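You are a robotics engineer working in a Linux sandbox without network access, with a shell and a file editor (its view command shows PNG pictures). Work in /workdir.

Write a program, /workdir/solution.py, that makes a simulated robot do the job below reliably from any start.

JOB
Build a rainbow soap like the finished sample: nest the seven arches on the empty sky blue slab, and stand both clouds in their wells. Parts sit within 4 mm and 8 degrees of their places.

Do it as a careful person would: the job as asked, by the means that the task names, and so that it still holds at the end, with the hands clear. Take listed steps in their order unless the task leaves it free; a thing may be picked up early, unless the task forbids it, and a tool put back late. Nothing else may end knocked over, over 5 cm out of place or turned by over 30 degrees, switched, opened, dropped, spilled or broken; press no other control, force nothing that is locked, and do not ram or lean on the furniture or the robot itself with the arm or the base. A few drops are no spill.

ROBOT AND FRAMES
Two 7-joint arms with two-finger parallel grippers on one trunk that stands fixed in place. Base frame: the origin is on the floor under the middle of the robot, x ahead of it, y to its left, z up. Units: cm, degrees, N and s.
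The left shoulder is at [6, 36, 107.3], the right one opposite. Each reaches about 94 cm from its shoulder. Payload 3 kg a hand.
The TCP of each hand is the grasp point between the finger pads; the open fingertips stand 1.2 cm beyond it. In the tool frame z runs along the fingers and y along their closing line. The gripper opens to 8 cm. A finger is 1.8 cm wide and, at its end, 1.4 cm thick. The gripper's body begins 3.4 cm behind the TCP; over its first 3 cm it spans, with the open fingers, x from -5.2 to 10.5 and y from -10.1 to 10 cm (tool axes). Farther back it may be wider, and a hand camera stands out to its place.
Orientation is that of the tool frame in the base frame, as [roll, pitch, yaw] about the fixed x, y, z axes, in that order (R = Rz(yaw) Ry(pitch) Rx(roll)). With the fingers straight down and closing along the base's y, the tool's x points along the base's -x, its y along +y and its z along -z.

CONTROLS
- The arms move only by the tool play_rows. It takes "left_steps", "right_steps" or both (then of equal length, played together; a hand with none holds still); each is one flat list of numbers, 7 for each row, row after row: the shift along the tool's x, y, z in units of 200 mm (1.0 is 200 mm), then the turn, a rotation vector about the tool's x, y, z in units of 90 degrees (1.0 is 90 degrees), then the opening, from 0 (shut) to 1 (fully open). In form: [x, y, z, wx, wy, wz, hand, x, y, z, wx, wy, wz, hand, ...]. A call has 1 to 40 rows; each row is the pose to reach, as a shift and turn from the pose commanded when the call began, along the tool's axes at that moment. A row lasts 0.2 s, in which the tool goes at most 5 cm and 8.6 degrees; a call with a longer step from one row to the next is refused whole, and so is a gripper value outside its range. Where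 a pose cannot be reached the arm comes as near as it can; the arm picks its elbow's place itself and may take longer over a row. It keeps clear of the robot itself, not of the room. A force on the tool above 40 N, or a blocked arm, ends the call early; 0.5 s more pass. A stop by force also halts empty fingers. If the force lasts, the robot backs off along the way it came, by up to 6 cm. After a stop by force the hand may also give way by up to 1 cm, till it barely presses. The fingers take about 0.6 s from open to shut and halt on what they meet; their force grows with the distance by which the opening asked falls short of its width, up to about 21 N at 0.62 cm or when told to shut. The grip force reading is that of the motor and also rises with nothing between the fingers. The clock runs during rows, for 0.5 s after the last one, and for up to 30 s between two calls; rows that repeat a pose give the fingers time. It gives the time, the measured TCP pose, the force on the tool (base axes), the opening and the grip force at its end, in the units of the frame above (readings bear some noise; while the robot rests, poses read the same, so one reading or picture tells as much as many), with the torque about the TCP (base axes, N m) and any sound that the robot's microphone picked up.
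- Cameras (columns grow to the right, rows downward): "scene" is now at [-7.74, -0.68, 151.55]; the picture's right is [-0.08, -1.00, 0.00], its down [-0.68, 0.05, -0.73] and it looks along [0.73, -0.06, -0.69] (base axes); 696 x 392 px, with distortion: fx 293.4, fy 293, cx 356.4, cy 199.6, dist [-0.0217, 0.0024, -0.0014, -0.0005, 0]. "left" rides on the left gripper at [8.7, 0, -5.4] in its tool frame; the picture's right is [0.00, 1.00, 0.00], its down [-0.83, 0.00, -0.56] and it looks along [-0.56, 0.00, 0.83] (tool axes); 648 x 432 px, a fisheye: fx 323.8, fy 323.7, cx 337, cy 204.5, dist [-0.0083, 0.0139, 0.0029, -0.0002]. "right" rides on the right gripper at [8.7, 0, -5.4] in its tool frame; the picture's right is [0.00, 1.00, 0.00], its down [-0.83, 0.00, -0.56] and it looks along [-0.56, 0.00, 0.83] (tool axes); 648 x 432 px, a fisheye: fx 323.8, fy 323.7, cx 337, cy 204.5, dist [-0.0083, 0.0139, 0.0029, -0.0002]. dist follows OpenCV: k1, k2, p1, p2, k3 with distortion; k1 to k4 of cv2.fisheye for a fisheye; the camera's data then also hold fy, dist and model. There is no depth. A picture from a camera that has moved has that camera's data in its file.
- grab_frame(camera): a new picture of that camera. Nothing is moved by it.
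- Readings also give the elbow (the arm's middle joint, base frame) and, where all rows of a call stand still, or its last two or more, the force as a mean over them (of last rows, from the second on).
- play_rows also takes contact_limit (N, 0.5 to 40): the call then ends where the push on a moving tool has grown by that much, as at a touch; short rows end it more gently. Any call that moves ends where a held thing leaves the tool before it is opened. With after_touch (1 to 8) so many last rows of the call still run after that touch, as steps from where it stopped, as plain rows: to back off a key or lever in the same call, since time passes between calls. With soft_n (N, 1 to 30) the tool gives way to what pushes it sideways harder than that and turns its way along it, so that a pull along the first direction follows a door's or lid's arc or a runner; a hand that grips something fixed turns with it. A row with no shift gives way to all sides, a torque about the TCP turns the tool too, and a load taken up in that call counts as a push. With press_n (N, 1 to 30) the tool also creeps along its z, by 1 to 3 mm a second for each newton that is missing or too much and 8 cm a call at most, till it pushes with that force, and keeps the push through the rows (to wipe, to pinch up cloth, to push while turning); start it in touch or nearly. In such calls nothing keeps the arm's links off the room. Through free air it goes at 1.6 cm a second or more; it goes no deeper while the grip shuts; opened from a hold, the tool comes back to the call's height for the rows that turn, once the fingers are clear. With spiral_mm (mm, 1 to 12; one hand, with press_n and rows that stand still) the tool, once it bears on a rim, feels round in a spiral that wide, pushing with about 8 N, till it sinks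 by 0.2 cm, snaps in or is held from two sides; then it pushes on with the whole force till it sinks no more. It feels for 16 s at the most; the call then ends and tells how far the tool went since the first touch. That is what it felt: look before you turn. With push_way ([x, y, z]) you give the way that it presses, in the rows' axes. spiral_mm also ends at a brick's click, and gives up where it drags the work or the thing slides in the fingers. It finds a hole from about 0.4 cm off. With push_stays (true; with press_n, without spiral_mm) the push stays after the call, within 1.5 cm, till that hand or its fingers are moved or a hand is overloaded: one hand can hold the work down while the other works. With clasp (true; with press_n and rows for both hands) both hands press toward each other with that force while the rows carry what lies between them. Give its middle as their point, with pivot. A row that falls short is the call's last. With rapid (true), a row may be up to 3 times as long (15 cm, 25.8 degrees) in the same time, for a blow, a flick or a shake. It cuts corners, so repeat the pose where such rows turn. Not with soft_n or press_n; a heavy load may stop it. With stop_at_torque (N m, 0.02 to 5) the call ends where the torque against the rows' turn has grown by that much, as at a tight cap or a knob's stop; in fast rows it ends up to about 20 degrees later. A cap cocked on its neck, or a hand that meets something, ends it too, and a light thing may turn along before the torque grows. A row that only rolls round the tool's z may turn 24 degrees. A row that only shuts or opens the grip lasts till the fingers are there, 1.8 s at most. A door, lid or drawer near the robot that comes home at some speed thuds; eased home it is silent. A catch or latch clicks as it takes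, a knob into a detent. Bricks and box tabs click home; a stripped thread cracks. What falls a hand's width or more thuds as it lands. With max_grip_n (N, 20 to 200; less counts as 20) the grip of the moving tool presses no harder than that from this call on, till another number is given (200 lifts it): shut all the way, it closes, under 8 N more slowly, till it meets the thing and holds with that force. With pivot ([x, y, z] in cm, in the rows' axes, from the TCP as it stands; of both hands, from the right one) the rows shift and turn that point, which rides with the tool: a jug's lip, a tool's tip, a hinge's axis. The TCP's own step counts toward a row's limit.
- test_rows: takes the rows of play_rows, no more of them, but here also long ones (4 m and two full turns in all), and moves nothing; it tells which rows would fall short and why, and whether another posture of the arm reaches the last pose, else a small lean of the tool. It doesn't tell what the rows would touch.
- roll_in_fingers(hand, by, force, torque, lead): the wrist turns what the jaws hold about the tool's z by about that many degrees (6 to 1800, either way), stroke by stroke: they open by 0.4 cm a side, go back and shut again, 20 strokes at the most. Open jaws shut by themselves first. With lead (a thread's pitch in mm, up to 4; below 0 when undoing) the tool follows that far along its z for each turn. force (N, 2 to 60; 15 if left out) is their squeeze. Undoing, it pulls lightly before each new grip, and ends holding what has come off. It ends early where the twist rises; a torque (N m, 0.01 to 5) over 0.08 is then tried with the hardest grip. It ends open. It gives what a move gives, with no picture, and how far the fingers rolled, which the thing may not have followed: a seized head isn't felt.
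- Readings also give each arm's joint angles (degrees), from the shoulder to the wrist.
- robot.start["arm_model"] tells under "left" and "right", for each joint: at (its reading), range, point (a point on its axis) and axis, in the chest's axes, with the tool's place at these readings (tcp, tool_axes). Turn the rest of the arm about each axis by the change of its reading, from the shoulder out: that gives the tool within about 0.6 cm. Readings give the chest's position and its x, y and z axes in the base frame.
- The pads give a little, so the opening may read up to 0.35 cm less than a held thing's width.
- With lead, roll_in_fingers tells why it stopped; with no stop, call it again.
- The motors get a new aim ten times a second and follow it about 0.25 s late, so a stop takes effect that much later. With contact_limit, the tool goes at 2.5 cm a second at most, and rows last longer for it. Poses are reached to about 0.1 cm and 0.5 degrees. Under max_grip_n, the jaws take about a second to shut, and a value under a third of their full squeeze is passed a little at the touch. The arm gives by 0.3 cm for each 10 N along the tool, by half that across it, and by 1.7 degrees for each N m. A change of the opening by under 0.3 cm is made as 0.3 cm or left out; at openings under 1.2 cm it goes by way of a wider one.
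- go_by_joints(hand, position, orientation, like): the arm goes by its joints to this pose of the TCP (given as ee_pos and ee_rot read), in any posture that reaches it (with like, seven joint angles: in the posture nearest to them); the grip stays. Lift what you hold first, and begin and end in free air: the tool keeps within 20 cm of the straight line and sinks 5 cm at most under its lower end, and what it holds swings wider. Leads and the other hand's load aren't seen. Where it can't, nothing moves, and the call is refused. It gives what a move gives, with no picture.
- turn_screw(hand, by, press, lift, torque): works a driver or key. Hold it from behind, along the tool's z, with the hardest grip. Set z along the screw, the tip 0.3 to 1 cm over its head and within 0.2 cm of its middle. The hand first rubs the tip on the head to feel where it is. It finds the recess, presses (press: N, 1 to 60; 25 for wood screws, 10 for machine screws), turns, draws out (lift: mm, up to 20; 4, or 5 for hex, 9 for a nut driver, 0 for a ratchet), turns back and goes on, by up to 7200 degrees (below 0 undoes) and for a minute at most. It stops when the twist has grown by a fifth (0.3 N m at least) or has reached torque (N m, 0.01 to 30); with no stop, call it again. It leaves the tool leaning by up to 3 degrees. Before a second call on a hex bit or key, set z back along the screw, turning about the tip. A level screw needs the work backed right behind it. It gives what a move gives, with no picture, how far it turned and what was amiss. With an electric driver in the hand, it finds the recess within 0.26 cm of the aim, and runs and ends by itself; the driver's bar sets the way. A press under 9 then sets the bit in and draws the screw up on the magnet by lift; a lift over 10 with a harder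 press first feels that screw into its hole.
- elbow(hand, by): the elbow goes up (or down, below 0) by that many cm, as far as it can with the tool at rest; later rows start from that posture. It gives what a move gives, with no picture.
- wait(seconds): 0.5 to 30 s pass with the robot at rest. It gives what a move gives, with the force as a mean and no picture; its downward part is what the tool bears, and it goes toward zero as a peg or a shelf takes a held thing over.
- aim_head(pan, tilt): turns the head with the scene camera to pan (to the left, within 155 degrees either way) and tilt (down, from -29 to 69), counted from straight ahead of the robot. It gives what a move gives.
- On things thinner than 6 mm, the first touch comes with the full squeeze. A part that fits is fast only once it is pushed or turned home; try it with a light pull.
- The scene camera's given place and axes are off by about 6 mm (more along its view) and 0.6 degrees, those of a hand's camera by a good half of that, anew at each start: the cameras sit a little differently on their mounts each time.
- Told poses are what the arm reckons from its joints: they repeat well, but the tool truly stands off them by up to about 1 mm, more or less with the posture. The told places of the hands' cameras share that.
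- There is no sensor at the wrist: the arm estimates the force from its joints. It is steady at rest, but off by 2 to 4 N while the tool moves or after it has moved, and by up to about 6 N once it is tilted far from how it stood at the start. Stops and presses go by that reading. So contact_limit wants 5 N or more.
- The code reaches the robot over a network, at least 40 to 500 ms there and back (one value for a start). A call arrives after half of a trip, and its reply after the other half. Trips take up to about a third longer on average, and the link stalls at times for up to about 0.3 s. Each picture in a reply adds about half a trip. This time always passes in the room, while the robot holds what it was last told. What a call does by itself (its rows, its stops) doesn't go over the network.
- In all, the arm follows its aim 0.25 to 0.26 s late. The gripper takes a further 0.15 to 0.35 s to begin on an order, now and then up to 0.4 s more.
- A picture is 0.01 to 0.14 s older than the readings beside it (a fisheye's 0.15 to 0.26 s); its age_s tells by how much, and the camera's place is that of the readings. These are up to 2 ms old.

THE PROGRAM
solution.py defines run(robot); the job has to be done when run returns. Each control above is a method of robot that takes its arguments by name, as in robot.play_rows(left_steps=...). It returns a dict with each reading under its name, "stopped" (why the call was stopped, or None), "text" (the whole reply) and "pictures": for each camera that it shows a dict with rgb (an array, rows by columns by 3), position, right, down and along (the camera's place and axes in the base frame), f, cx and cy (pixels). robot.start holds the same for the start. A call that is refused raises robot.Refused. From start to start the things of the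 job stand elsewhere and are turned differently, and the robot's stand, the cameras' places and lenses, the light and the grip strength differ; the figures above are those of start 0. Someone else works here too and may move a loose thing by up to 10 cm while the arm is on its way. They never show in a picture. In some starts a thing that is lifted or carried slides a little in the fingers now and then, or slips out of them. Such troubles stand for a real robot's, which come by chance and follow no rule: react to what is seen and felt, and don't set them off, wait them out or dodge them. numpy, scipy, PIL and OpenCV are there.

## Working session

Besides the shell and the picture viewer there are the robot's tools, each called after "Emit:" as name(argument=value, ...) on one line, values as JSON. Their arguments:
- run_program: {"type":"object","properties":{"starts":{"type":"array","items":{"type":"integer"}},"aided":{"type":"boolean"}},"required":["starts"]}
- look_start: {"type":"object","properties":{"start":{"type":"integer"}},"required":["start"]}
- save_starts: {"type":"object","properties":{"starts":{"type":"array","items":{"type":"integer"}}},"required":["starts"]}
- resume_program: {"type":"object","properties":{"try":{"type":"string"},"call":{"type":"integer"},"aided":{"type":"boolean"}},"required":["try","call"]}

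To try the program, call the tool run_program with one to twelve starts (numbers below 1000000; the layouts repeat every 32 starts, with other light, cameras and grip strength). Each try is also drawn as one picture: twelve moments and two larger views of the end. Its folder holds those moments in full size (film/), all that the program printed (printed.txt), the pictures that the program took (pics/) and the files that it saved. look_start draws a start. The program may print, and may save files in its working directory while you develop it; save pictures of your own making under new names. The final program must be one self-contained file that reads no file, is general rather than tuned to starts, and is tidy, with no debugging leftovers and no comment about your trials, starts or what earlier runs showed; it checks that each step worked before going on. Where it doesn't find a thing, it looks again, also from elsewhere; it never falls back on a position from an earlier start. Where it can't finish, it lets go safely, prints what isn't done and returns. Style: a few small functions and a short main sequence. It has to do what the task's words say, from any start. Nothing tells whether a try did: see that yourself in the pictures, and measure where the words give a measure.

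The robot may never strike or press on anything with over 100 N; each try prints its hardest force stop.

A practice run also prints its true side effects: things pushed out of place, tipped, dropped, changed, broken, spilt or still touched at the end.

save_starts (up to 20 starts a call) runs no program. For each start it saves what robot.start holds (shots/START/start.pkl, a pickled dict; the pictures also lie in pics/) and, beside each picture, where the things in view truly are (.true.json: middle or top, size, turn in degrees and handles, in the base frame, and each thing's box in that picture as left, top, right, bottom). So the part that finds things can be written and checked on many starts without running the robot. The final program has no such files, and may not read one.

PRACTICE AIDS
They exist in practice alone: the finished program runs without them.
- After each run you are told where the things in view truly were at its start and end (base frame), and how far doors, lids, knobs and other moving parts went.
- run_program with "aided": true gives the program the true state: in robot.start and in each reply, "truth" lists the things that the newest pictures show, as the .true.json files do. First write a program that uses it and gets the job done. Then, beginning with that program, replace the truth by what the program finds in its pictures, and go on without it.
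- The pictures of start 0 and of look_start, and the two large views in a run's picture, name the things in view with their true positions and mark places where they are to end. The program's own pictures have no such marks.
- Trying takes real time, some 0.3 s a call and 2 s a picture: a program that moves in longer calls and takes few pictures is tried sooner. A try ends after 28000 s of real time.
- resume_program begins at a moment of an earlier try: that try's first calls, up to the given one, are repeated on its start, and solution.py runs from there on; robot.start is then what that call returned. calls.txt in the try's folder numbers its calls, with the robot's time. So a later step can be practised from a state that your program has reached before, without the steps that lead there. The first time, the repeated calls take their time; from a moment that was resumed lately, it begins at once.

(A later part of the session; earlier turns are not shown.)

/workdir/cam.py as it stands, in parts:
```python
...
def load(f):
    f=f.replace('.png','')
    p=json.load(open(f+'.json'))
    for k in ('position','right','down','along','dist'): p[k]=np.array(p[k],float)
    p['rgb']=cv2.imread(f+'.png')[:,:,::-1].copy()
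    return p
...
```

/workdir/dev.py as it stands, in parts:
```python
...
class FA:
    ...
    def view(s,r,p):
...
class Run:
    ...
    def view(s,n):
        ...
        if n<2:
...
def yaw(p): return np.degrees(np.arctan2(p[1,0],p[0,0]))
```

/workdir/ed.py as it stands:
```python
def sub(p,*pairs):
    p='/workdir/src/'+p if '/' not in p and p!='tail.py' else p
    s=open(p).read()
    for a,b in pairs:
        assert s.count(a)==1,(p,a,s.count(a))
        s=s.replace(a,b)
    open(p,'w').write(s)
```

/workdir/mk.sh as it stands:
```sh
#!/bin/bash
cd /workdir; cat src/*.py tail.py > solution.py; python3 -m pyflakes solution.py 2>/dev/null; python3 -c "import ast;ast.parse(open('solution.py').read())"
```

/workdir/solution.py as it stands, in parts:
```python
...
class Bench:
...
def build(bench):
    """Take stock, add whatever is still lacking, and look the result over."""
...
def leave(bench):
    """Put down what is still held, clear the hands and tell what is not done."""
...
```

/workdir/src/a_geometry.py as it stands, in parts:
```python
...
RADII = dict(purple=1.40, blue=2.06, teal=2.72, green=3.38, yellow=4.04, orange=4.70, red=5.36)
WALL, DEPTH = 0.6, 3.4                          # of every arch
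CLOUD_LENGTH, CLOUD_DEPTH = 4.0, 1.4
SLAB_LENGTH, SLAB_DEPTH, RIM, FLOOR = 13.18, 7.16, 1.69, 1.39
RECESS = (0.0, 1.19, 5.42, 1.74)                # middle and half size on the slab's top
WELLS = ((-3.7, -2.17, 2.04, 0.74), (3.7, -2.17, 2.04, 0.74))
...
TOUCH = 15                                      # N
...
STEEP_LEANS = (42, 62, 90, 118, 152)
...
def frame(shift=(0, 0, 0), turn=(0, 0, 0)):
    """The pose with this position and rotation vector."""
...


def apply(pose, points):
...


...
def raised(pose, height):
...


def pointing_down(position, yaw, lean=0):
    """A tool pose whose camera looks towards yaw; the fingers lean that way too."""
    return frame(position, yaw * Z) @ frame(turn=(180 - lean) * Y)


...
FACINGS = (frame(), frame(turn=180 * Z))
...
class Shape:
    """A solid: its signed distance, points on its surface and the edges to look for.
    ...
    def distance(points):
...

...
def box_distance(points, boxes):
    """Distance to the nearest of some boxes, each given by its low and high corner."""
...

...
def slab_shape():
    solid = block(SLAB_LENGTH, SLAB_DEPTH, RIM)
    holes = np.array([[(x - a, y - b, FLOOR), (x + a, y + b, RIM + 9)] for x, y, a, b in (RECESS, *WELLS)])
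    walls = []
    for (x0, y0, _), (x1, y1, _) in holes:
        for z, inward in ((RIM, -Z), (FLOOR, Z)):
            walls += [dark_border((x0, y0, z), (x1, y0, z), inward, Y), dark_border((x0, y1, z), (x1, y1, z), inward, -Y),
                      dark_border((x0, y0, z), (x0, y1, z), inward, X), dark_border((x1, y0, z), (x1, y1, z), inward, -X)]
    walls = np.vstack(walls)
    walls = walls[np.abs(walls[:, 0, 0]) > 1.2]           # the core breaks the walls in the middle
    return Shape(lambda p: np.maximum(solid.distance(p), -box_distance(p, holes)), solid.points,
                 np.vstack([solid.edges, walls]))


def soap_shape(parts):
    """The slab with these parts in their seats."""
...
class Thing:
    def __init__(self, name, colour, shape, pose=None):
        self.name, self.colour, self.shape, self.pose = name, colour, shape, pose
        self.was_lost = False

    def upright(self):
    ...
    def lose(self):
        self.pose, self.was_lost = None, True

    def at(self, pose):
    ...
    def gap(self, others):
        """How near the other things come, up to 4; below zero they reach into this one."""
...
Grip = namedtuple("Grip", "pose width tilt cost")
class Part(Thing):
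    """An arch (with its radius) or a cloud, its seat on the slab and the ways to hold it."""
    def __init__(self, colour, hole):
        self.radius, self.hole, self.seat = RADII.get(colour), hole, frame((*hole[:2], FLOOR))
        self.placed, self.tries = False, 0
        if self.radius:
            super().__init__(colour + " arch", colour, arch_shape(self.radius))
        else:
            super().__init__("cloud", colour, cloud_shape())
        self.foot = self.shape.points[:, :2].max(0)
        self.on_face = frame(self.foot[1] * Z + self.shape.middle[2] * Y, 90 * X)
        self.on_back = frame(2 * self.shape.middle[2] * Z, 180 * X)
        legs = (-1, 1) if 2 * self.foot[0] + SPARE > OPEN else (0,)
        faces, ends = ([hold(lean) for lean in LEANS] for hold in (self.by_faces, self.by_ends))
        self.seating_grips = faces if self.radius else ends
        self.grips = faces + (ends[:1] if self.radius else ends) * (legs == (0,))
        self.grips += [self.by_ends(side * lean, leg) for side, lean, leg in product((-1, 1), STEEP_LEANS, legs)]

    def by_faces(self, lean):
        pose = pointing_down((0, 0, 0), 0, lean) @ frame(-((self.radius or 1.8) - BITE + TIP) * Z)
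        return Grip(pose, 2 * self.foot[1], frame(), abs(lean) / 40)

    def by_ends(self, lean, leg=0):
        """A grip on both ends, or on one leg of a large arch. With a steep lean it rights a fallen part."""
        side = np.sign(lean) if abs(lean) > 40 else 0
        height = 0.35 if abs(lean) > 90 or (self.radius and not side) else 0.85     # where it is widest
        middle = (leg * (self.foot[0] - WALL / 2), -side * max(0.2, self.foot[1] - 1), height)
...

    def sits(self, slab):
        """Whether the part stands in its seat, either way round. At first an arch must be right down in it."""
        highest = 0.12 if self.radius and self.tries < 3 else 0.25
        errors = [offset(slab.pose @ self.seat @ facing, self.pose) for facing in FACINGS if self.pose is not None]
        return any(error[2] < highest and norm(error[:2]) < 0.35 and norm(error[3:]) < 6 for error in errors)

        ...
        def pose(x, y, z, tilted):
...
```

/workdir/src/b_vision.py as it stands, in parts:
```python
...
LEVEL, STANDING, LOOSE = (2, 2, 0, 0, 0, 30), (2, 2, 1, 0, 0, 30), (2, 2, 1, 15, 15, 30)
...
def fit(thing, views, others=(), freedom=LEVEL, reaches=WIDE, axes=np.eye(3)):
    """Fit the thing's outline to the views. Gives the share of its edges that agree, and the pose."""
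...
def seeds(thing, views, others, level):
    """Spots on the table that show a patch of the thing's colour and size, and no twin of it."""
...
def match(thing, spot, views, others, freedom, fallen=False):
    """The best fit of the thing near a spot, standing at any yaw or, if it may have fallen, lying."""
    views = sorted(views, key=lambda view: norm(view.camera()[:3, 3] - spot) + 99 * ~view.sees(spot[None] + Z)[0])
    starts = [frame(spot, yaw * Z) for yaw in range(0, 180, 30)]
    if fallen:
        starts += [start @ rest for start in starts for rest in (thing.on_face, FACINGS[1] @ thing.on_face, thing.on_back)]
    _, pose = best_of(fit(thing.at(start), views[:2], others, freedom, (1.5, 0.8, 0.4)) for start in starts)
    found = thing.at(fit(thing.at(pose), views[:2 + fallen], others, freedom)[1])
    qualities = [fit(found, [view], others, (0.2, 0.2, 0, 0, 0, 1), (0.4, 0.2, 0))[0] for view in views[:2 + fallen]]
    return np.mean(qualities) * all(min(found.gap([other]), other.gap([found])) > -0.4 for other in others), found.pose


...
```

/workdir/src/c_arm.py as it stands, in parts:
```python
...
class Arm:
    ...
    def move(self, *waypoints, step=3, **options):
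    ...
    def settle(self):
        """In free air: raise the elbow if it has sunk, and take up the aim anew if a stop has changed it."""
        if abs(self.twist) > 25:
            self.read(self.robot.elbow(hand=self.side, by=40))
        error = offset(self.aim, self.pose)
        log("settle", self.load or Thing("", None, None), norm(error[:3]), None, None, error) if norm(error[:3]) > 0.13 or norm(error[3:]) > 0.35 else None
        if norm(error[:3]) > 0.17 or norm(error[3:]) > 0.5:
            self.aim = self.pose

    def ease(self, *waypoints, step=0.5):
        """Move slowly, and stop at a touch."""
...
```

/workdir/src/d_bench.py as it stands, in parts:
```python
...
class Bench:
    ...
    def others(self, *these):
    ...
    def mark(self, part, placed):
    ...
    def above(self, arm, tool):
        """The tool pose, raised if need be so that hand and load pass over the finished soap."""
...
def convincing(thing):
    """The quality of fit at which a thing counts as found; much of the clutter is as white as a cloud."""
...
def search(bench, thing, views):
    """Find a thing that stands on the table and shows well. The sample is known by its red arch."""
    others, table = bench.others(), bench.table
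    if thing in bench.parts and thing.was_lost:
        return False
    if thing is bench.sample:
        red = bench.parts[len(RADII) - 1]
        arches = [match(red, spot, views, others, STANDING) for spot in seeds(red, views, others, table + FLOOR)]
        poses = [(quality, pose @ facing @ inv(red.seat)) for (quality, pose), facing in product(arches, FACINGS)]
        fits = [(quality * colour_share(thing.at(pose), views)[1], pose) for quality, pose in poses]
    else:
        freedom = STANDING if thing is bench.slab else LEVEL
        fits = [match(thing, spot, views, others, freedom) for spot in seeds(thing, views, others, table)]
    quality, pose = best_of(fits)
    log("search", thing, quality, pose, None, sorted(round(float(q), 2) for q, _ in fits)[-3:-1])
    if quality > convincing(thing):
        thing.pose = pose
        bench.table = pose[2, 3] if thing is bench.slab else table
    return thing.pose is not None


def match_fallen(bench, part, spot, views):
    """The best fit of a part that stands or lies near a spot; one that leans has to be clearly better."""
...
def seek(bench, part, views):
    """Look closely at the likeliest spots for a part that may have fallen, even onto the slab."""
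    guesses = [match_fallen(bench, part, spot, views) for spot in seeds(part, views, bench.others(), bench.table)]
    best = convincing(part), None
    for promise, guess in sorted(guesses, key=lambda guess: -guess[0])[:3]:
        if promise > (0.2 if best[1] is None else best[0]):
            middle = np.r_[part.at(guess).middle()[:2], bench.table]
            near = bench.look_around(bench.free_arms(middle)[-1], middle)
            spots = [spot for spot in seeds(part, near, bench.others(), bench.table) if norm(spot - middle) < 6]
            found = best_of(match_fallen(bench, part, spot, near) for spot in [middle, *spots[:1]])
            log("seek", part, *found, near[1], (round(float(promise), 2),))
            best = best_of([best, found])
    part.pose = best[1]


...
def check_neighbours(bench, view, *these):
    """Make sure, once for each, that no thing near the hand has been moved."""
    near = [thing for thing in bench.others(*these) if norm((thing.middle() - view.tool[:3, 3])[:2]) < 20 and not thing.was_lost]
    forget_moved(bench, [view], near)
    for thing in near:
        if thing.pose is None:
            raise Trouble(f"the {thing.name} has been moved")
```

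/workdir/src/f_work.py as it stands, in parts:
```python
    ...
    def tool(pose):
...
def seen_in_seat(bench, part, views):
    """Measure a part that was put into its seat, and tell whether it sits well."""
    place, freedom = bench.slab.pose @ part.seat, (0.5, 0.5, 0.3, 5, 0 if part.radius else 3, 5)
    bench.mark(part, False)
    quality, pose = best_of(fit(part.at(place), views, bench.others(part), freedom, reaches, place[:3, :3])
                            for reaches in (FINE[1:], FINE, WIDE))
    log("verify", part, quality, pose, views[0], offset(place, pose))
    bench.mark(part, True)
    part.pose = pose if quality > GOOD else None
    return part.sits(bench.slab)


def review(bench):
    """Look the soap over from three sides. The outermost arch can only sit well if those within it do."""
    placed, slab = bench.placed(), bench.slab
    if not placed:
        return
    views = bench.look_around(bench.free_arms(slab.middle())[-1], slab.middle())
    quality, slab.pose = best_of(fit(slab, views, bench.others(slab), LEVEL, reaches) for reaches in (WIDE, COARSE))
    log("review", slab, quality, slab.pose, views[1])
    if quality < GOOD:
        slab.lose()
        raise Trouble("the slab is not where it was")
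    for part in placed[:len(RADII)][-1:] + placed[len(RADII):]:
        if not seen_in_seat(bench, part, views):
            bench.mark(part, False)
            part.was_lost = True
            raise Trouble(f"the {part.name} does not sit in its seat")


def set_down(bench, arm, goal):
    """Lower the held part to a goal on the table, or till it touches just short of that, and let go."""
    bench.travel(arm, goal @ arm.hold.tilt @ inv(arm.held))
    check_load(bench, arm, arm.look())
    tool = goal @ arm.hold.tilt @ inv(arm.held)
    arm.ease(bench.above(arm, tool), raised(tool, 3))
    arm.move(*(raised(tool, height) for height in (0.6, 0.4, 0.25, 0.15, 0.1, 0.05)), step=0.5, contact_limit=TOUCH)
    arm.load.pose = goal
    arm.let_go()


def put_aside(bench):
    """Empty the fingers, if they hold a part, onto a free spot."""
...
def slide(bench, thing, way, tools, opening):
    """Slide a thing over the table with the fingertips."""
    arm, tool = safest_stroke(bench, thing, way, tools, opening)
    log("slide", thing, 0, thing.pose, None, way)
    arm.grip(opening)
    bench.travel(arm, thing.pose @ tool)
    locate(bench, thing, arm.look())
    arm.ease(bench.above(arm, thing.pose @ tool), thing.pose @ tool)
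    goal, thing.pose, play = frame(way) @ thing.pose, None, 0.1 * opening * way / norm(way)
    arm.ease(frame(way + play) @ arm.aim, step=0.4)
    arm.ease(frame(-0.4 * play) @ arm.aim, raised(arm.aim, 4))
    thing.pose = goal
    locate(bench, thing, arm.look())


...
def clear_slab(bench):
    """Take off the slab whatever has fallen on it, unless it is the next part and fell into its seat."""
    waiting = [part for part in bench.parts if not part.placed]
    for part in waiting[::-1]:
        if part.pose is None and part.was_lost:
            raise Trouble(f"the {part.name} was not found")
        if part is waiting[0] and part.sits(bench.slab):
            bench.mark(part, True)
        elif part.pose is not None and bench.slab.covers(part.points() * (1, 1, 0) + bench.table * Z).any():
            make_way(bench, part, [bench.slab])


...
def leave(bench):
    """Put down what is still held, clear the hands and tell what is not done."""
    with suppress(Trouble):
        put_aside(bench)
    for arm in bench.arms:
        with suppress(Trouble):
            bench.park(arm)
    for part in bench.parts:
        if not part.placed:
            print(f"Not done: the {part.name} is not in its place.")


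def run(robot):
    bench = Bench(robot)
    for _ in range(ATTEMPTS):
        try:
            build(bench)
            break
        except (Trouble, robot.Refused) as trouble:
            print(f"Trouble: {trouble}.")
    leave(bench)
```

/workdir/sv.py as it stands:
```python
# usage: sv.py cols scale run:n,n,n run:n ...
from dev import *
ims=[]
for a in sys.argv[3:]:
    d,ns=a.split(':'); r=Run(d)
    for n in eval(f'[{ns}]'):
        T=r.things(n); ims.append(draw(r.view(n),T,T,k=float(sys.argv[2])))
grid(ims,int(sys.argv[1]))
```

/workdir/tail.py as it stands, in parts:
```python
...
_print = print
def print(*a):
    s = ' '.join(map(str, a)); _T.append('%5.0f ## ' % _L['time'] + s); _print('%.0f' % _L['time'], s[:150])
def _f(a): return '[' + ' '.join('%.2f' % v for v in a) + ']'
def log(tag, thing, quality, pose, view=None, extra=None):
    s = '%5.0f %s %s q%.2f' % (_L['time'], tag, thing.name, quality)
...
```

```bash
cd /workdir; python3 - <<'EOF'
from ed import sub
sub('f_work.py',("(0.5, 0.5, 0.3, 5, 0 if part.radius else 3, 5)","(0.5, 0.5, 0.3, 2, 0 if part.radius else 2, 2)"),
("""    with suppress(Trouble):
        put_aside(bench)
    for arm in bench.arms:
        with suppress(Trouble):""","""    with suppress(Exception):
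        put_aside(bench)
    for arm in bench.arms:
        with suppress(Exception):"""),
("except (Trouble, robot.Refused) as trouble:","except Exception as trouble:"))
sub('c_arm.py',("""        log("settle", self.load or Thing("", None, None), norm(error[:3]), None, None, error) if norm(error[:3]) > 0.13 or norm(error[3:]) > 0.35 else None
""",""))
sub('tail.py',("""def print(*a):
""","""def print(*a):
    import sys, traceback
    if sys.exc_info()[0] not in (None, Trouble): _print('UNEXPECTED', traceback.format_exc()[-900:])
"""))
EOF
./mk.sh; awk '$1>=520 && $1<=830' runs/035_start20/log.txt | cut -c1-200
```

```text
  522 taken cloud q0.00 [68.23 5.51 76.01] -0.2 err [0.03 -0.09 -0.07] -0.2 tilt 0 ('left', 1.35)
  526 load cloud q0.98 [63.01 0.02 83.78] -89.6 err [0.01 -0.08 0.01] -0.6 tilt 0 [0.02 -0.00 -0.03 -0.01 0.01 0.10] v64
  536 routes cloud q8.00 [(1.6, 'left', 8), (1.61, 'left', 8)]
  543 locate cloud q1.00 [62.99 -0.04 76.01] 90.1 err [-0.01 -0.14 -0.07] 0.1 tilt 0 v65
  546 locate cloud q1.00 [62.96 -0.01 76.01] 90.0 err [-0.04 -0.11 -0.07] 0.0 tilt 0 v66
  551 taken cloud q0.00 [62.96 0.00 76.01] 89.9 err [-0.04 -0.10 -0.07] -0.1 tilt 0 ('left', 3.92)
  553 load cloud q1.00 [73.27 4.09 83.75] 97.5 err [-0.05 -0.11 -0.02] -0.5 tilt 0 [0.00 0.00 -0.03 -0.91 0.15 -0.08] v67
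  553 locate slab q0.91 [75.97 0.68 76.01] -82.1 err [0.07 -0.12 0.01] -0.1 tilt 0 v67
  557 load cloud q1.00 [73.01 3.97 79.60] 97.5 err [-0.03 -0.13 0.02] -0.5 tilt 0 [-0.00 0.00 -0.01 -1.73 0.17 -0.10] v68
  557 locate slab q0.87 [75.99 0.72 76.01] -82.2 err [0.09 -0.08 0.01] -0.2 tilt 0 v68
  566 seated cloud q0.00 [73.20 4.20 77.43] 97.8 [0.00 -0.01 -0.05 0.10 -0.00 -0.01]
  570 locate slab q0.90 [75.85 0.87 76.01] -81.9 err [0.05 -0.13 0.01] 0.1 tilt 0 v69
  570 verify cloud q0.98 [73.15 4.24 77.40] -83.0 err [-0.05 -0.07 0.03] -1.0 tilt 0 [-0.01 -0.02 0.00 -0.08 0.33 -1.11] v69
  570 routes cloud q4.00 [(1.73, 'left', 8), (1.74, 'left', 8)]
  575 locate cloud q1.00 [69.71 13.29 76.01] 139.6 err [0.01 -0.11 0.03] -0.4 tilt 0 v70
  578 locate cloud q0.98 [69.67 13.25 76.01] 139.7 err [-0.03 -0.15 0.03] -0.3 tilt 0 v71
  583 taken cloud q0.00 [69.70 13.23 76.01] 139.8 err [0.00 -0.17 0.03] -0.2 tilt 0 ('left', 3.92)
  589 ##    STOP stopped in row 3 (left hand): the held thing left the tool; the commanded p [1.70 0.40 0.20]
  589 ## Trouble: the cloud slipped out of the fingers.
  597 share slab q0.69 (1.98,) v72
  655 seek cloud q0.38 [71.71 22.64 76.01] 119.4 err [-1.49 18.34 -1.37] 21.4 tilt 0 (0.72,) v79
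  668 settle  q0.04 [0.00 0.04 -0.00 -0.30 0.20 0.13]
  675 seek cloud q0.39 [71.71 22.68 76.01] 119.4 err [-1.49 18.38 -1.37] 21.4 tilt 0 (0.69,) v82
  691 settle  q0.17 [-0.06 -0.16 0.04 0.20 0.20 0.19]
  698 seek cloud q0.47 [89.71 -4.80 78.54] 21.3 err [16.12 -2.94 0.12] -76.7 tilt 0 (0.67,) v85
  698 ## Trouble: the cloud was not found.
  769 seek cloud q0.40 [71.69 22.63 76.01] 119.0 err [-1.51 18.33 -1.37] 21.0 tilt 0 (0.71,) v94
  789 seek cloud q0.37 [71.74 22.62 76.01] 119.4 err [-1.46 18.32 -1.37] 21.4 tilt 0 (0.67,) v97
  805 settle  q0.12 [0.11 0.05 -0.03 -0.30 -0.30 -0.05]
  808 settle  q0.07 [0.00 0.05 -0.05 0.20 -0.20 -0.35]
  812 settle  q0.04 [-0.03 -0.02 -0.00 0.30 -0.00 -0.35]
  812 seek cloud q0.58 [89.57 -4.73 78.49] 10.4 err [15.79 -2.91 0.22] -87.6 tilt 0 (0.66,) v100
  812 ## Trouble: the cloud was not found.
```

```bash
cd /workdir; awk '$1>=580 && $1<=1240' runs/035_start40/log.txt | cut -c1-200
```

```text
  580 locate slab q0.85 [73.58 -12.39 76.05] 177.7 err [-0.02 0.11 0.05] -0.3 tilt 0 v81
  580 verify red arch q0.95 [73.60 -13.57 77.26] 177.4 err [0.00 0.06 -0.16] -0.6 tilt 0 [-0.07 -0.01 -0.18 0.66 -0.00 -0.30] v81
  580 routes cloud q1.00 [(3.71, 'right', 15)]
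  586 locate cloud q0.99 [75.17 -20.43 76.05] -121.1 err [-0.13 0.07 0.08] -0.1 tilt 0 v82
  590 locate cloud q0.96 [75.16 -20.42 76.05] -121.2 err [-0.14 0.08 0.08] -0.2 tilt 0 v83
  595 taken cloud q0.00 [75.15 -20.44 76.05] -121.1 err [-0.15 0.07 0.08] -0.1 tilt 0 ('right', 3.93)
  600 load cloud q0.97 [77.39 -10.22 83.69] -2.3 err [-0.01 0.19 -0.09] -0.3 tilt 0 [-0.10 -0.00 0.07 -0.46 0.07 -0.07] v84
  600 locate slab q0.84 [73.60 -12.41 76.05] 177.6 err [0.00 0.09 0.05] -0.4 tilt 0 v84
  604 load cloud q0.94 [77.38 -10.30 79.76] -2.7 err [-0.02 -0.07 0.09] -0.7 tilt 0 [0.21 0.00 -0.09 -1.18 0.32 -0.28] v85
  604 locate slab q0.89 [73.55 -12.43 76.05] 177.6 err [-0.05 0.07 0.05] -0.4 tilt 0 v85
  611 ##    TEXT right hand out of reach, approached as far as the arm can: row 13 (row 13: the arm is stretched; short by 0.3 cm and 1.0 degrees)
  611 ## Trouble: the right hand was stopped on its way.
  625 settle  q0.05 [0.02 0.01 0.04 0.20 0.30 0.10]
  628 settle cloud q0.15 [-0.03 0.00 -0.14 -0.37 0.20 -0.10]
  628 load cloud q0.88 [57.25 -5.99 83.84] -90.2 err [-0.06 0.10 -0.04] -0.2 tilt 2 [-0.21 0.00 0.04 0.49 0.42 -0.19] v88
  643 settle  q0.05 [0.00 0.02 -0.05 0.30 0.30 -0.07]
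  647 settle  q0.11 [-0.01 -0.10 -0.06 -0.40 0.20 0.13]
  651 settle  q0.09 [0.07 -0.03 -0.05 -0.40 -0.30 0.13]
  651 review slab q0.95 [73.19 -12.27 76.05] 179.4 err [-0.11 0.03 0.05] 0.4 tilt 0 v90
  651 verify red arch q0.91 [73.18 -13.38 77.28] 179.8 err [-0.02 0.11 -0.14] 0.8 tilt 0 [0.00 -0.08 -0.16 -0.26 0.00 0.38] v89
  651 routes cloud q2.00 [(1.83, 'right', 8), (2.28, 'right', 15)]
  660 locate cloud q0.99 [56.93 -5.96 76.05] -90.5 err [-0.17 0.04 -0.02] -0.5 tilt 0 v92
  664 locate cloud q0.90 [56.93 -5.97 76.05] -90.1 err [-0.17 0.03 -0.02] -0.1 tilt 0 v93
  669 taken cloud q0.00 [56.93 -5.96 76.05] -90.0 err [-0.17 0.04 -0.02] 0.0 tilt 0 ('right', 3.91)
  671 ##    STOP stopped in row 5 (right hand): the held thing left the tool; the commanded  [-1.20 0.40 -0.10]
  671 ## Trouble: the cloud slipped out of the fingers.
  731 settle  q0.24 [-0.13 -0.16 0.12 0.30 -0.30 0.12]
  739 seek cloud q0.68 [96.62 9.58 77.86] 17.3 err [33.91 30.59 -0.18] -72.7 tilt 0 (0.83,) v101
  765 seek cloud q0.97 [56.04 -14.64 78.40] 159.2 err [-0.03 0.01 -0.02] 0.2 tilt 147 (0.76,) v104
  786 review slab q0.94 [73.18 -12.25 76.05] 179.4 err [-0.12 0.05 0.05] 0.4 tilt 0 v107
  786 verify red arch q0.94 [73.16 -13.38 77.31] 179.6 err [-0.04 0.11 -0.11] 0.6 tilt 0 [0.01 -0.06 -0.13 -0.14 0.00 0.20] v106
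  786 routes cloud q0.00 []
  786 slide cloud q0.00 [56.04 -14.64 78.40] 159.2 err [-0.03 0.01 -0.02] 0.2 tilt 147 [3.86 1.04 0.00]
  794 locate cloud q1.00 [56.02 -14.61 78.40] 159.9 err [-0.06 0.04 -0.02] 0.9 tilt 147 v109
  798 force [-1.90 -0.70 6.90]
  800 force [-1.20 2.20 6.30]
  800 ##    STOP stopped in row 8 (right hand): the force on the tool changed by as much as  [-1.20 2.20 6.30]
  800 ## Trouble: the right hand was stopped on its way.
  856 settle  q0.28 [0.09 0.00 0.26 0.10 -0.00 -0.10]
  868 seek cloud q0.43 [97.55 8.93 76.05] 34.5 err [34.45 31.03 -0.02] -55.5 tilt 0 (0.76,) v117
  890 settle  q0.15 [-0.02 -0.13 -0.07 0.20 -0.20 0.05]
  896 settle  q0.14 [0.10 -0.05 -0.08 0.20 0.10 0.15]
  896 seek cloud q0.64 [94.98 -21.73 79.52] 172.2 err [31.86 1.63 1.71] 82.2 tilt 0 (0.74,) v120
  907 settle  q0.15 [-0.14 0.04 0.00 0.00 0.00 0.17]
  916 seek cloud q0.98 [57.45 -14.27 78.33] 159.5 err [-0.02 0.09 -0.08] 0.5 tilt 147 (0.71,) v123
  937 review slab q0.94 [73.17 -12.25 76.05] 179.4 err [-0.13 0.05 0.05] 0.4 tilt 0 v126
  937 verify red arch q0.95 [73.16 -13.39 77.30] 179.7 err [-0.04 0.11 -0.12] 0.7 tilt 0 [0.01 -0.05 -0.14 0.05 0.00 0.31] v125
  937 routes cloud q0.00 []
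  937 slide cloud q0.00 [57.45 -14.27 78.33] 159.5 err [-0.02 0.09 -0.08] 0.5 tilt 147 [3.86 1.04 0.00]
  945 settle  q0.14 [-0.04 -0.13 -0.01 -0.10 0.10 0.10]
  945 locate cloud q0.96 [57.47 -14.24 78.33] 159.6 err [-0.00 0.12 -0.08] 0.6 tilt 147 v128
  949 ##    STOP stopped in row 12 (right hand): the force on the tool passed its limit at 4 [0.10 -0.10 -0.40]
  949 ## Trouble: the right hand was stopped on its way.
  974 review slab q0.93 [73.19 -12.26 76.05] 179.5 err [-0.11 0.04 0.05] 0.5 tilt 0 v132
  974 verify red arch q0.95 [73.19 -13.40 77.29] 179.7 err [-0.01 0.10 -0.13] 0.7 tilt 0 [-0.01 -0.05 -0.15 0.15 -0.00 0.19] v131
  974 routes cloud q0.00 []
  974 slide cloud q0.00 [57.47 -14.24 78.33] 159.6 err [-0.00 0.12 -0.08] 0.6 tilt 147 [3.86 1.04 0.00]
  982 locate cloud q0.97 [57.48 -14.22 78.33] 159.7 err [0.01 0.14 -0.08] 0.7 tilt 147 v134
  986 force [-3.00 1.90 10.70]
  993 locate cloud q0.00 [60.79 -13.43 78.33] 139.5 err [2.94 1.34 -0.08] -20.5 tilt 147 v135
  993 ## Trouble: the cloud is not where it was.
 1048 settle  q0.09 [0.06 -0.05 -0.05 0.10 0.40 0.10]
 1061 seek cloud q0.98 [57.99 -14.42 78.36] 160.4 err [-0.00 0.13 -0.05] 0.4 tilt 147 (0.83,) v143
 1084 review slab q0.93 [73.21 -12.24 76.05] 179.4 err [-0.09 0.06 0.05] 0.4 tilt 0 v146
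 1084 verify red arch q0.93 [73.19 -13.37 77.29] 179.7 err [-0.01 0.13 -0.13] 0.7 tilt 0 [0.01 -0.06 -0.15 -0.09 0.00 0.27] v145
 1084 routes cloud q0.00 []
 1084 slide cloud q0.00 [57.99 -14.42 78.36] 160.4 err [-0.00 0.13 -0.05] 0.4 tilt 147 [3.46 2.00 0.00]
 1092 locate cloud q0.99 [57.96 -14.42 78.36] 160.6 err [-0.02 0.12 -0.05] 0.6 tilt 147 v148
 1096 force [-1.40 1.20 7.20]
 1099 force [-8.90 0.50 11.60]
 1102 locate cloud q0.10 [61.50 -12.29 78.36] 160.7 err [0.61 1.05 -0.05] -0.3 tilt 147 v149
 1102 ## Trouble: the cloud is not where it was.
 1171 seek cloud q0.40 [95.11 -21.65 79.42] 178.8 err [31.84 1.71 1.66] 88.8 tilt 0 (0.97,) v157
 1192 seek cloud q0.97 [60.81 -13.26 78.41] -19.3 err [-0.07 0.08 -0.00] -0.3 tilt 147 (0.75,) v160
 1213 review slab q0.94 [73.20 -12.24 76.05] 179.4 err [-0.10 0.06 0.05] 0.4 tilt 0 v163
 1213 verify red arch q0.94 [73.19 -13.36 77.29] 179.8 err [-0.01 0.13 -0.13] 0.8 tilt 0 [-0.00 -0.07 -0.15 -0.20 0.00 0.38] v162
 1213 routes cloud q0.00 []
 1213 slide cloud q0.00 [60.81 -13.26 78.41] -19.3 err [-0.07 0.08 -0.00] -0.3 tilt 147 [-1.04 3.86 0.00]
 1222 settle  q0.03 [-0.01 -0.02 0.02 -0.30 -0.20 0.10]
 1222 locate cloud q0.95 [60.78 -13.25 78.41] -18.6 err [-0.10 0.08 -0.00] 0.4 tilt 147 v165
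 1226 force [-1.90 0.90 6.80]
 1233 locate cloud q0.00 [59.75 -9.39 78.41] -18.6 err [-1.14 3.94 -0.00] 1.4 tilt 147 v166
 1233 ## Trouble: the cloud is not where it was.
```

```bash
cd /workdir; python3 sv.py 3 0.8 035_start40:104,109,128,135,165,166
```

```text
(no output)
```

View /workdir/v/a.png

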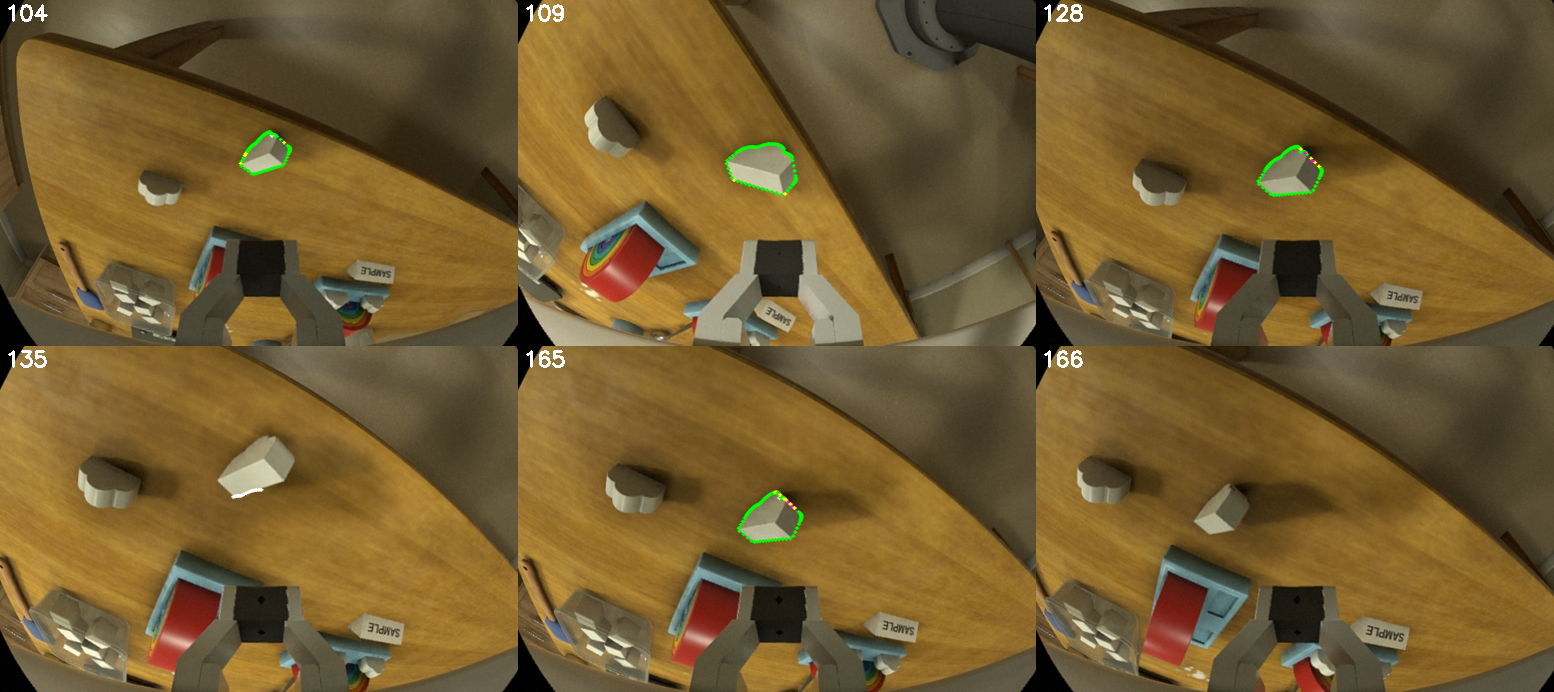

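```bash
cd /workdir; python3 sv.py 3 0.8 035_start20:72,73,74,75,76,77
```

```text
(no output)
```

View /workdir/v/a.png

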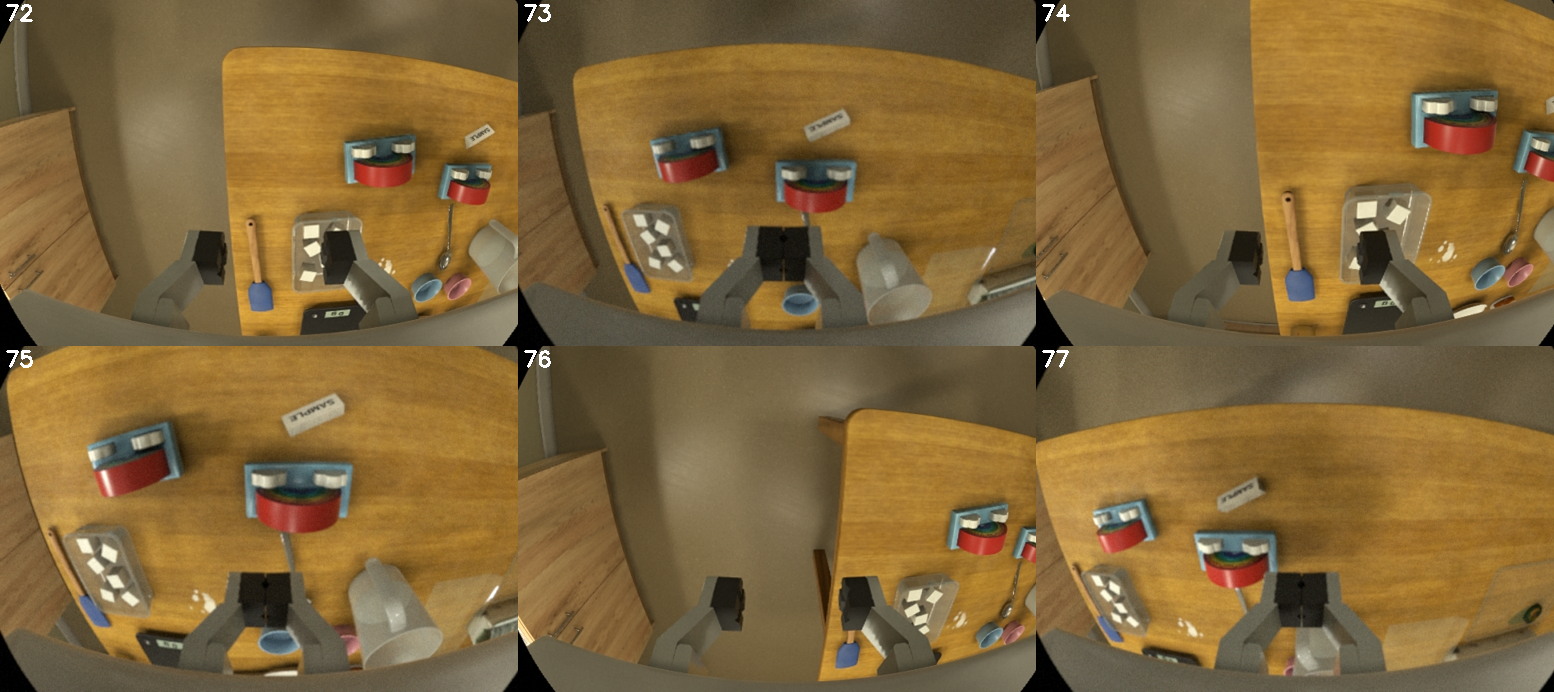

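```bash
cd /workdir; cat > t4.py <<'EOF'
from dev import *
r=Run('035_start20'); L=r.d['log']
class B(Bench):
    def __init__(s):
        s.parts=[Part(c,RECESS) for c in RADII]+[Part('white',w) for w in WELLS]
        s.slab=Thing('slab','sky',slab_shape()); s.sample=Thing('sample','sky',soap_shape(s.parts))
b=B()
b.slab.pose=[p for t,n,q,p,k in L if n=='slab' and k==69][0]; b.sample.pose=[p for t,n,q,p,k in L if n=='sample'][0]; b.table=b.slab.pose[2,3]
for p in b.parts[:8]: b.mark(p,True)
part=b.parts[8]
print(b.slab.pose@part.seat)
views=[r.view(n) for n in range(72,78)]
for s in seeds(part,views,b.others(),b.table):
    q,p=match_fallen(b,part,s,views); print(s,round(q,2),p[:3,3],round(yaw(p)),round(p[2,2],2))
s=(b.slab.pose@part.seat)[:3,3]*(1,1,0)+b.table*Z
q,p=match_fallen(b,part,s,views); print(s,round(q,2),p[:3,3],round(yaw(p)),round(p[2,2],2))
q,p=fit(part.at(b.slab.pose@part.seat),views,b.others(),STANDING); print(q,p[:3,3],yaw(p),part.at(p).gap([b.slab]),b.slab.gap([part.at(p)]))
EOF
python3 t4.py
```

```text
[[ 0.14  0.99  0.   74.22]
 [-0.99  0.14  0.   -3.1 ]
 [ 0.    0.    1.   77.4 ]
 [ 0.    0.    0.    1.  ]]
[70.2  26.   76.01] 0.69 [70.66 25.92 76.01] 119 1.0
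[71.8  22.4  76.01] 0.72 [72.12 22.92 76.01] 113 1.0
[ 93.8  -12.8   76.01] 0.4 [ 94.86 -11.41  76.71] -21 0.0
[96.2  33.2  76.01] 0.56 [98.09 33.4  78.66] -6 -1.0
[ 89.8  -12.8   76.01] 0.52 [ 88.86 -13.14  78.66] -9 -1.0
[74.6  -3.2  76.01] 0.0 [74.17 -2.93 77.24] 99 1.0
[73.8   4.4  76.01] 0.0 [73.38  4.14 79.14] 102 -1.0
[91.8  -6.4  76.01] 0.65 [90.5  -6.7  80.38] 166 -0.97
[ 94.2  -17.6   76.01] 0.11 [ 93.4  -16.54  76.01] 43 1.0
[92.2  36.4  76.01] 0.58 [90.42 34.59 81.66] 62 -0.97
[87.8  -4.   76.01] 0.67 [87.23 -4.33 78.66] 73 -1.0
[56.6  34.8  76.01] 0.48 [57.44 33.68 78.66] 87 -1.0
[74.22 -3.1  76.01] 0.0 [74.16 -2.97 77.3 ] 98 1.0
0.8159806295399515 [74.14 -3.04 77.41] -82.41170411245224 -0.32500001788139343 -0.05221274627720529
```

```bash
cd /workdir; cp -r src src_v2; python3 - <<'EOF'
from ed import sub
sub('a_geometry.py',
("""    return Shape(lambda p: np.maximum(solid.distance(p), -box_distance(p, holes)), solid.points,
                 np.vstack([solid.edges, walls]))""",
"""    points = solid.points - np.outer(box_distance(solid.points, holes) < 0, (RIM - FLOOR) * Z)
    return Shape(lambda p: np.maximum(solid.distance(p), -box_distance(p, holes)), points, np.vstack([solid.edges, walls]))"""),
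("""        self.was_lost = False
""","""        self.lost_at = None
"""),
("""        self.pose, self.was_lost = None, True
""","""        self.pose, self.lost_at = None, self.middle()
"""),
("""        self.on_back = frame(2 * self.shape.middle[2] * Z, 180 * X)
""","""        rolls = () if self.radius else CLOUD_ROLLS
        self.fallen_poses = [self.on_face, FACINGS[1] @ self.on_face, *(self.rolled(roll)[0] for roll in rolls or (180,))]
"""),
("""        self.grips += [self.by_ends(side * lean, leg) for side, lean, leg in product((-1, 1), STEEP_LEANS, legs)]
""","""        self.grips += [self.by_ends(side * lean, leg) for side, lean, leg in product((-1, 1), STEEP_LEANS, legs)]
        self.grips += [self.by_flanks(roll, side) for roll, side in product(rolls, (-1, 1))]

    def rolled(self, roll):
        \"\"\"The pose and the size of the part when it stands on its edge, rolled by this angle.\"\"\"
        turn = frame(turn=roll * Y)
        points = apply(turn, self.shape.points)
        low, high = points.min(0), points.max(0)
        return frame((-(low[0] + high[0]) / 2, 0, -low[2])) @ turn, high - low
"""),
("""    def sits(self, slab):
""","""    def by_flanks(self, roll, side):
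        \"\"\"A grip on a cloud that has rolled over. It is let go leaning, and sinks onto its face.\"\"\"
        (stance, size), edge = self.rolled(roll), -self.foot[1] * Y
        pose = inv(stance) @ pointing_down((0, 0, size[2] / 2), 90 * side, -30 * side)
        return Grip(pose, size[0], inv(stance) @ frame(edge, -30 * X) @ frame(-edge) @ stance, 1)

    def sits(self, slab):
"""),
("""CLOUD_LENGTH, CLOUD_DEPTH = 4.0, 1.4
""","""CLOUD_LENGTH, CLOUD_DEPTH = 4.0, 1.4
CLOUD_ROLLS = (-147, -90, 90, 147)              # a fallen cloud may stand on two lobes or on one end
"""),
("""def pointing_down(""","""def landing(pose):
    \"\"\"Poses that come down to this one in ever shorter steps.\"\"\"
    return [raised(pose, height) for height in (0.6, 0.4, 0.25, 0.15, 0.1, 0.05)]


def pointing_down("""))
sub('b_vision.py',
("""        starts += [start @ rest for start in starts for rest in (thing.on_face, FACINGS[1] @ thing.on_face, thing.on_back)]
""","""        starts += [start @ pose for start in starts for pose in thing.fallen_poses]
"""))
sub('d_bench.py',
("    if thing in bench.parts and thing.was_lost:","    if thing in bench.parts and thing.lost_at is not None:"),
("""    best = convincing(part), None
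    for promise, guess in sorted(guesses, key=lambda guess: -guess[0])[:3]:
        if promise > (0.2 if best[1] is None else best[0]):
            middle = np.r_[part.at(guess).middle()[:2], bench.table]
""","""    leads, best = [(quality, part.at(pose).middle()) for quality, pose in guesses], (convincing(part), None)
    if part.lost_at is not None:
        leads = [(quality - 0.01 * norm(spot - part.lost_at), spot) for quality, spot in [*leads, (0.4, part.lost_at)]]
    for promise, lead in sorted(leads, key=lambda lead: -lead[0])[:3]:
        if promise > (0.1 if best[1] is None else best[0]):
            middle = np.r_[lead[:2], bench.table]
"""),
("""if norm(spot - middle) < 6]""","""if norm(spot - middle) < 8]"""),
("""    near = [thing for thing in bench.others(*these) if norm((thing.middle() - view.tool[:3, 3])[:2]) < 20 and not thing.was_lost]
""","""    near = [thing for thing in bench.others(*these)
            if thing.lost_at is None and norm((thing.middle() - view.tool[:3, 3])[:2]) < 20]
"""))
sub('f_work.py',
("""            part.was_lost = True
""","""            part.lost_at = apply(slab.pose @ part.seat, part.shape.middle)
"""),
("        if part.pose is None and part.was_lost:","        if part.pose is None and part.lost_at is not None:"),
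("""    arm.move(*(raised(tool, height) for height in (0.6, 0.4, 0.25, 0.15, 0.1, 0.05)), step=0.5, contact_limit=TOUCH)
""","""    arm.move(*landing(tool), step=0.5, contact_limit=TOUCH)
"""),
("""    arm.ease(bench.above(arm, thing.pose @ tool), thing.pose @ tool)
""","""    arm.ease(bench.above(arm, thing.pose @ tool), *landing(thing.pose @ tool))
"""))
EOF
grep -n "was_lost\|on_back" src/*.py exp_*.py; cat exp_tumble.py mktumble.sh; python3 t4.py
```

```text
# ================= development only: deliberate tumbles
_seat = seat
def seat(bench, arm, facing):
    part = arm.load; index = bench.parts.index(part)
    if index in PLAN:
        axis, angle, height = PLAN.pop(index)
        spots = [s for s in islice(free_spots(bench, bench.parts[0]), 1500) if arm.slack(pointing_down(s[:3, 3] + 8 * Z, 0)) > 4]
        spot = max(spots, key=lambda s: min(bench.room_at(s[None, :3, 3]) - 3, min(norm(o.middle() - s[:3, 3]) - o.shape.radius for o in bench.others(part))))[:3, 3]
        yaw = direction(arm.shoulder, spot)[1]
        tool = pointing_down(spot, yaw, angle) if axis == 'y' else pointing_down(spot, yaw - 90 * arm.sign) @ frame(turn=-arm.sign * angle * X)
        low = min(apply(tool, hand_shape(OPEN).points)[:, 2].min(), apply(tool @ arm.held, part.shape.points)[:, 2].min())
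        tool = raised(tool, bench.table + height - low)
        bench.travel(arm, tool); arm.move(tool, step=1)
        arm.load = None; arm.grip(8); arm.play([arm.aim] * 5); arm.move(arm.aim @ frame(-5 * Z), step=1); part.lose()
        raise Trouble(f'TUMBLE {part.name} {axis} at {_f(spot)}')
    return _seat(bench, arm, facing)
#!/bin/bash
cd /workdir; (cat src/*.py tail.py; echo "PLAN = $1"; cat exp_tumble.py) > solution.py
[[ 0.14  0.99  0.   74.22]
 [-0.99  0.14  0.   -3.1 ]
 [ 0.    0.    1.   77.4 ]
 [ 0.    0.    0.    1.  ]]
[70.2  26.   76.01] 0.69 [70.66 25.92 76.01] 119 1.0
[71.8  22.4  76.01] 0.72 [72.12 22.92 76.01] 113 1.0
[ 93.8  -12.8   76.01] 0.55 [ 95.27 -13.07  78.41] 178 -0.84
[96.2  33.2  76.01] 0.57 [97.93 33.62 78.41] 168 -0.84
[ 89.8  -12.8   76.01] 0.5 [ 88.54 -13.02  78.41] 167 -0.84
[74.6  -3.2  76.01] 0.88 [74.17 -2.93 77.24] 99 1.0
[73.8   4.4  76.01] 0.0 [73.08  4.69 78.93] -82 -0.84
[91.8  -6.4  76.01] 0.66 [90.51 -6.69 80.36] 164 -0.97
[ 94.2  -17.6   76.01] 0.11 [ 93.4  -16.54  76.01] 43 1.0
[92.2  36.4  76.01] 0.42 [93.23 35.9  78.41] -124 -0.84
[87.8  -4.   76.01] 0.62 [87.29 -4.48 78.41] -104 -0.84
[56.6  34.8  76.01] 0.42 [57.41 34.6  78.41] -94 -0.84
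[74.22 -3.1  76.01] 0.88 [74.16 -2.97 77.3 ] 98 1.0
0.8159806295399515 [74.14 -3.04 77.41] -82.41170411245224 -0.02500000037252903 -0.05221274627720529
```

```bash
cd /workdir; grep -n "" runs/035_start40/calls.txt | sed -n '1,3p'; awk '$0 ~ /67[0-9]\.[0-9]/' runs/035_start40/calls.txt | cut -c1-160 | head; cat > exp_resume.py <<'EOF'

# ================= development only: resume with the state of an earlier try
def _resume(robot):
    d = _pickle.load(open(f'/workdir/runs/{RUN}/log.pkl', 'rb'))
    pics = {}
    for s in ('left', 'right'):
        r = robot.grab_frame(camera=s); pics[s] = r['pictures'][s]
    robot.start = {**robot.start, **r, 'pictures': pics, 'chest position': [0, -0.03, 107.29]}
    bench = Bench(robot)
    for arm in bench.arms:
        v = [v for v in d['views'][:VIEW + 1] if v['side'] == arm.side][-1]
        arm.mount, arm.balance, arm.opening = v['mount'], v['balance'], arm.width
    bench.slab.pose = [p for t, n, q, p, k in d['log'] if n == 'slab' and k is not None and k <= VIEW and p is not None][-1]
    bench.sample.pose = [p for t, n, q, p, k in d['log'] if n == 'sample'][0]
    bench.table = bench.slab.pose[2, 3]
    for p in bench.parts[:PLACED]: bench.mark(p, True)
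    for k, at in LOST.items(): bench.parts[k].lost_at = np.array(at)
    for _ in range(4):
        try:
            build(bench); break
        except Exception as t: print(f'Trouble: {t}')
    leave(bench)
_run = _resume
EOF
cat > mkresume.sh <<'EOF'
#!/bin/bash
cd /workdir; (cat src/*.py tail.py; echo "RUN, VIEW, PLACED, LOST = $1"; cat exp_resume.py) > solution.py
EOF
chmod +x mkresume.sh; ./mkresume.sh "'035_start40', 93, 7, {7:(57,-8,84)}"
```

```text
1:1 3.5 s play_rows
2:2 6.2 s play_rows
3:3 6.7 s grab_frame
271 671.2 s play_rows
272 674.7 s play_rows
273 678.7 s play_rows
274 679.1 s grab_frame
275 679.8 s grab_frame
585 1672.0 s play_rows
586 1675.7 s play_rows
587 1676.0 s grab_frame
588 1679.8 s play_rows
```

Emit:
resume_program(try="035_start40", call=275, aided=true)

```text
start 40: the program ran to its end; ended at 1157 s after 173 calls; force stops 0; side effects: none; picture: runs/036_start40/film.png
truly, at the start (base frame, cm): sky blue soap slab middle [78.6, -10.2, 77.1], turned -180.0 degrees; purple soap arch middle [68.7, -22.4, 76.7], turned 47.0 degrees; blue soap arch middle [66.1, -4.3, 77.0], turned -105.0 degrees; teal soap arch middle [69.6, -30.6, 77.4], turned -133.0 degrees; green soap arch middle [61.1, 3.0, 77.7], turned 170.0 degrees; yellow soap arch middle [58.5, -30.5, 78.0], turned -83.0 degrees; orange soap arch middle [58.1, -16.9, 78.4], turned -101.0 degrees; red soap arch middle [63.6, 19.6, 78.7], turned -20.0 degrees; soap cloud middle [75.3, -20.5, 77.3], turned -121.0 degrees; soap cloud middle [67.6, -16.2, 77.3], turned 41.0 degrees; sample sign middle [68.0, 6.5, 77.1], turned -90.0 degrees; finished rainbow soap middle [75.1, 6.6, 79.4], turned -92.0 degrees; soap base cube middle [83.9, -26.0,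 77.8], turned 5.0 degrees
truly, at the end (base frame, cm): sky blue soap slab middle [73.0, -12.2, 77.1], turned -179.0 degrees; purple soap arch middle [72.9, -13.3, 78.1], turned 0.0 degrees; blue soap arch middle [73.0, -13.3, 78.4], turned -179.0 degrees; teal soap arch middle [72.9, -13.4, 78.8], turned -180.0 degrees; green soap arch middle [73.0, -13.3, 79.1], turned -179.0 degrees; yellow soap arch middle [73.0, -13.3, 79.4], turned -179.0 degrees; orange soap arch middle [73.0, -13.3, 79.8], turned -179.0 degrees; red soap arch middle [72.9, -13.3, 80.1], turned 0.0 degrees; soap cloud middle [76.7, -10.0, 78.7], turned 0.0 degrees; soap cloud middle [69.3, -10.1, 78.7], turned 1.0 degrees
870    STOP stopped in row 5 (right hand): the held thing left the tool; the commanded  [-1.30 1.90 0.60]
870 Trouble: the cloud slipped out of the fingers
1157 cpu 139 elbow 112.8 [13, -31, -17, 145, -9, 66, 2, -15, -31, 8, 145, 5, 65, -10]
```

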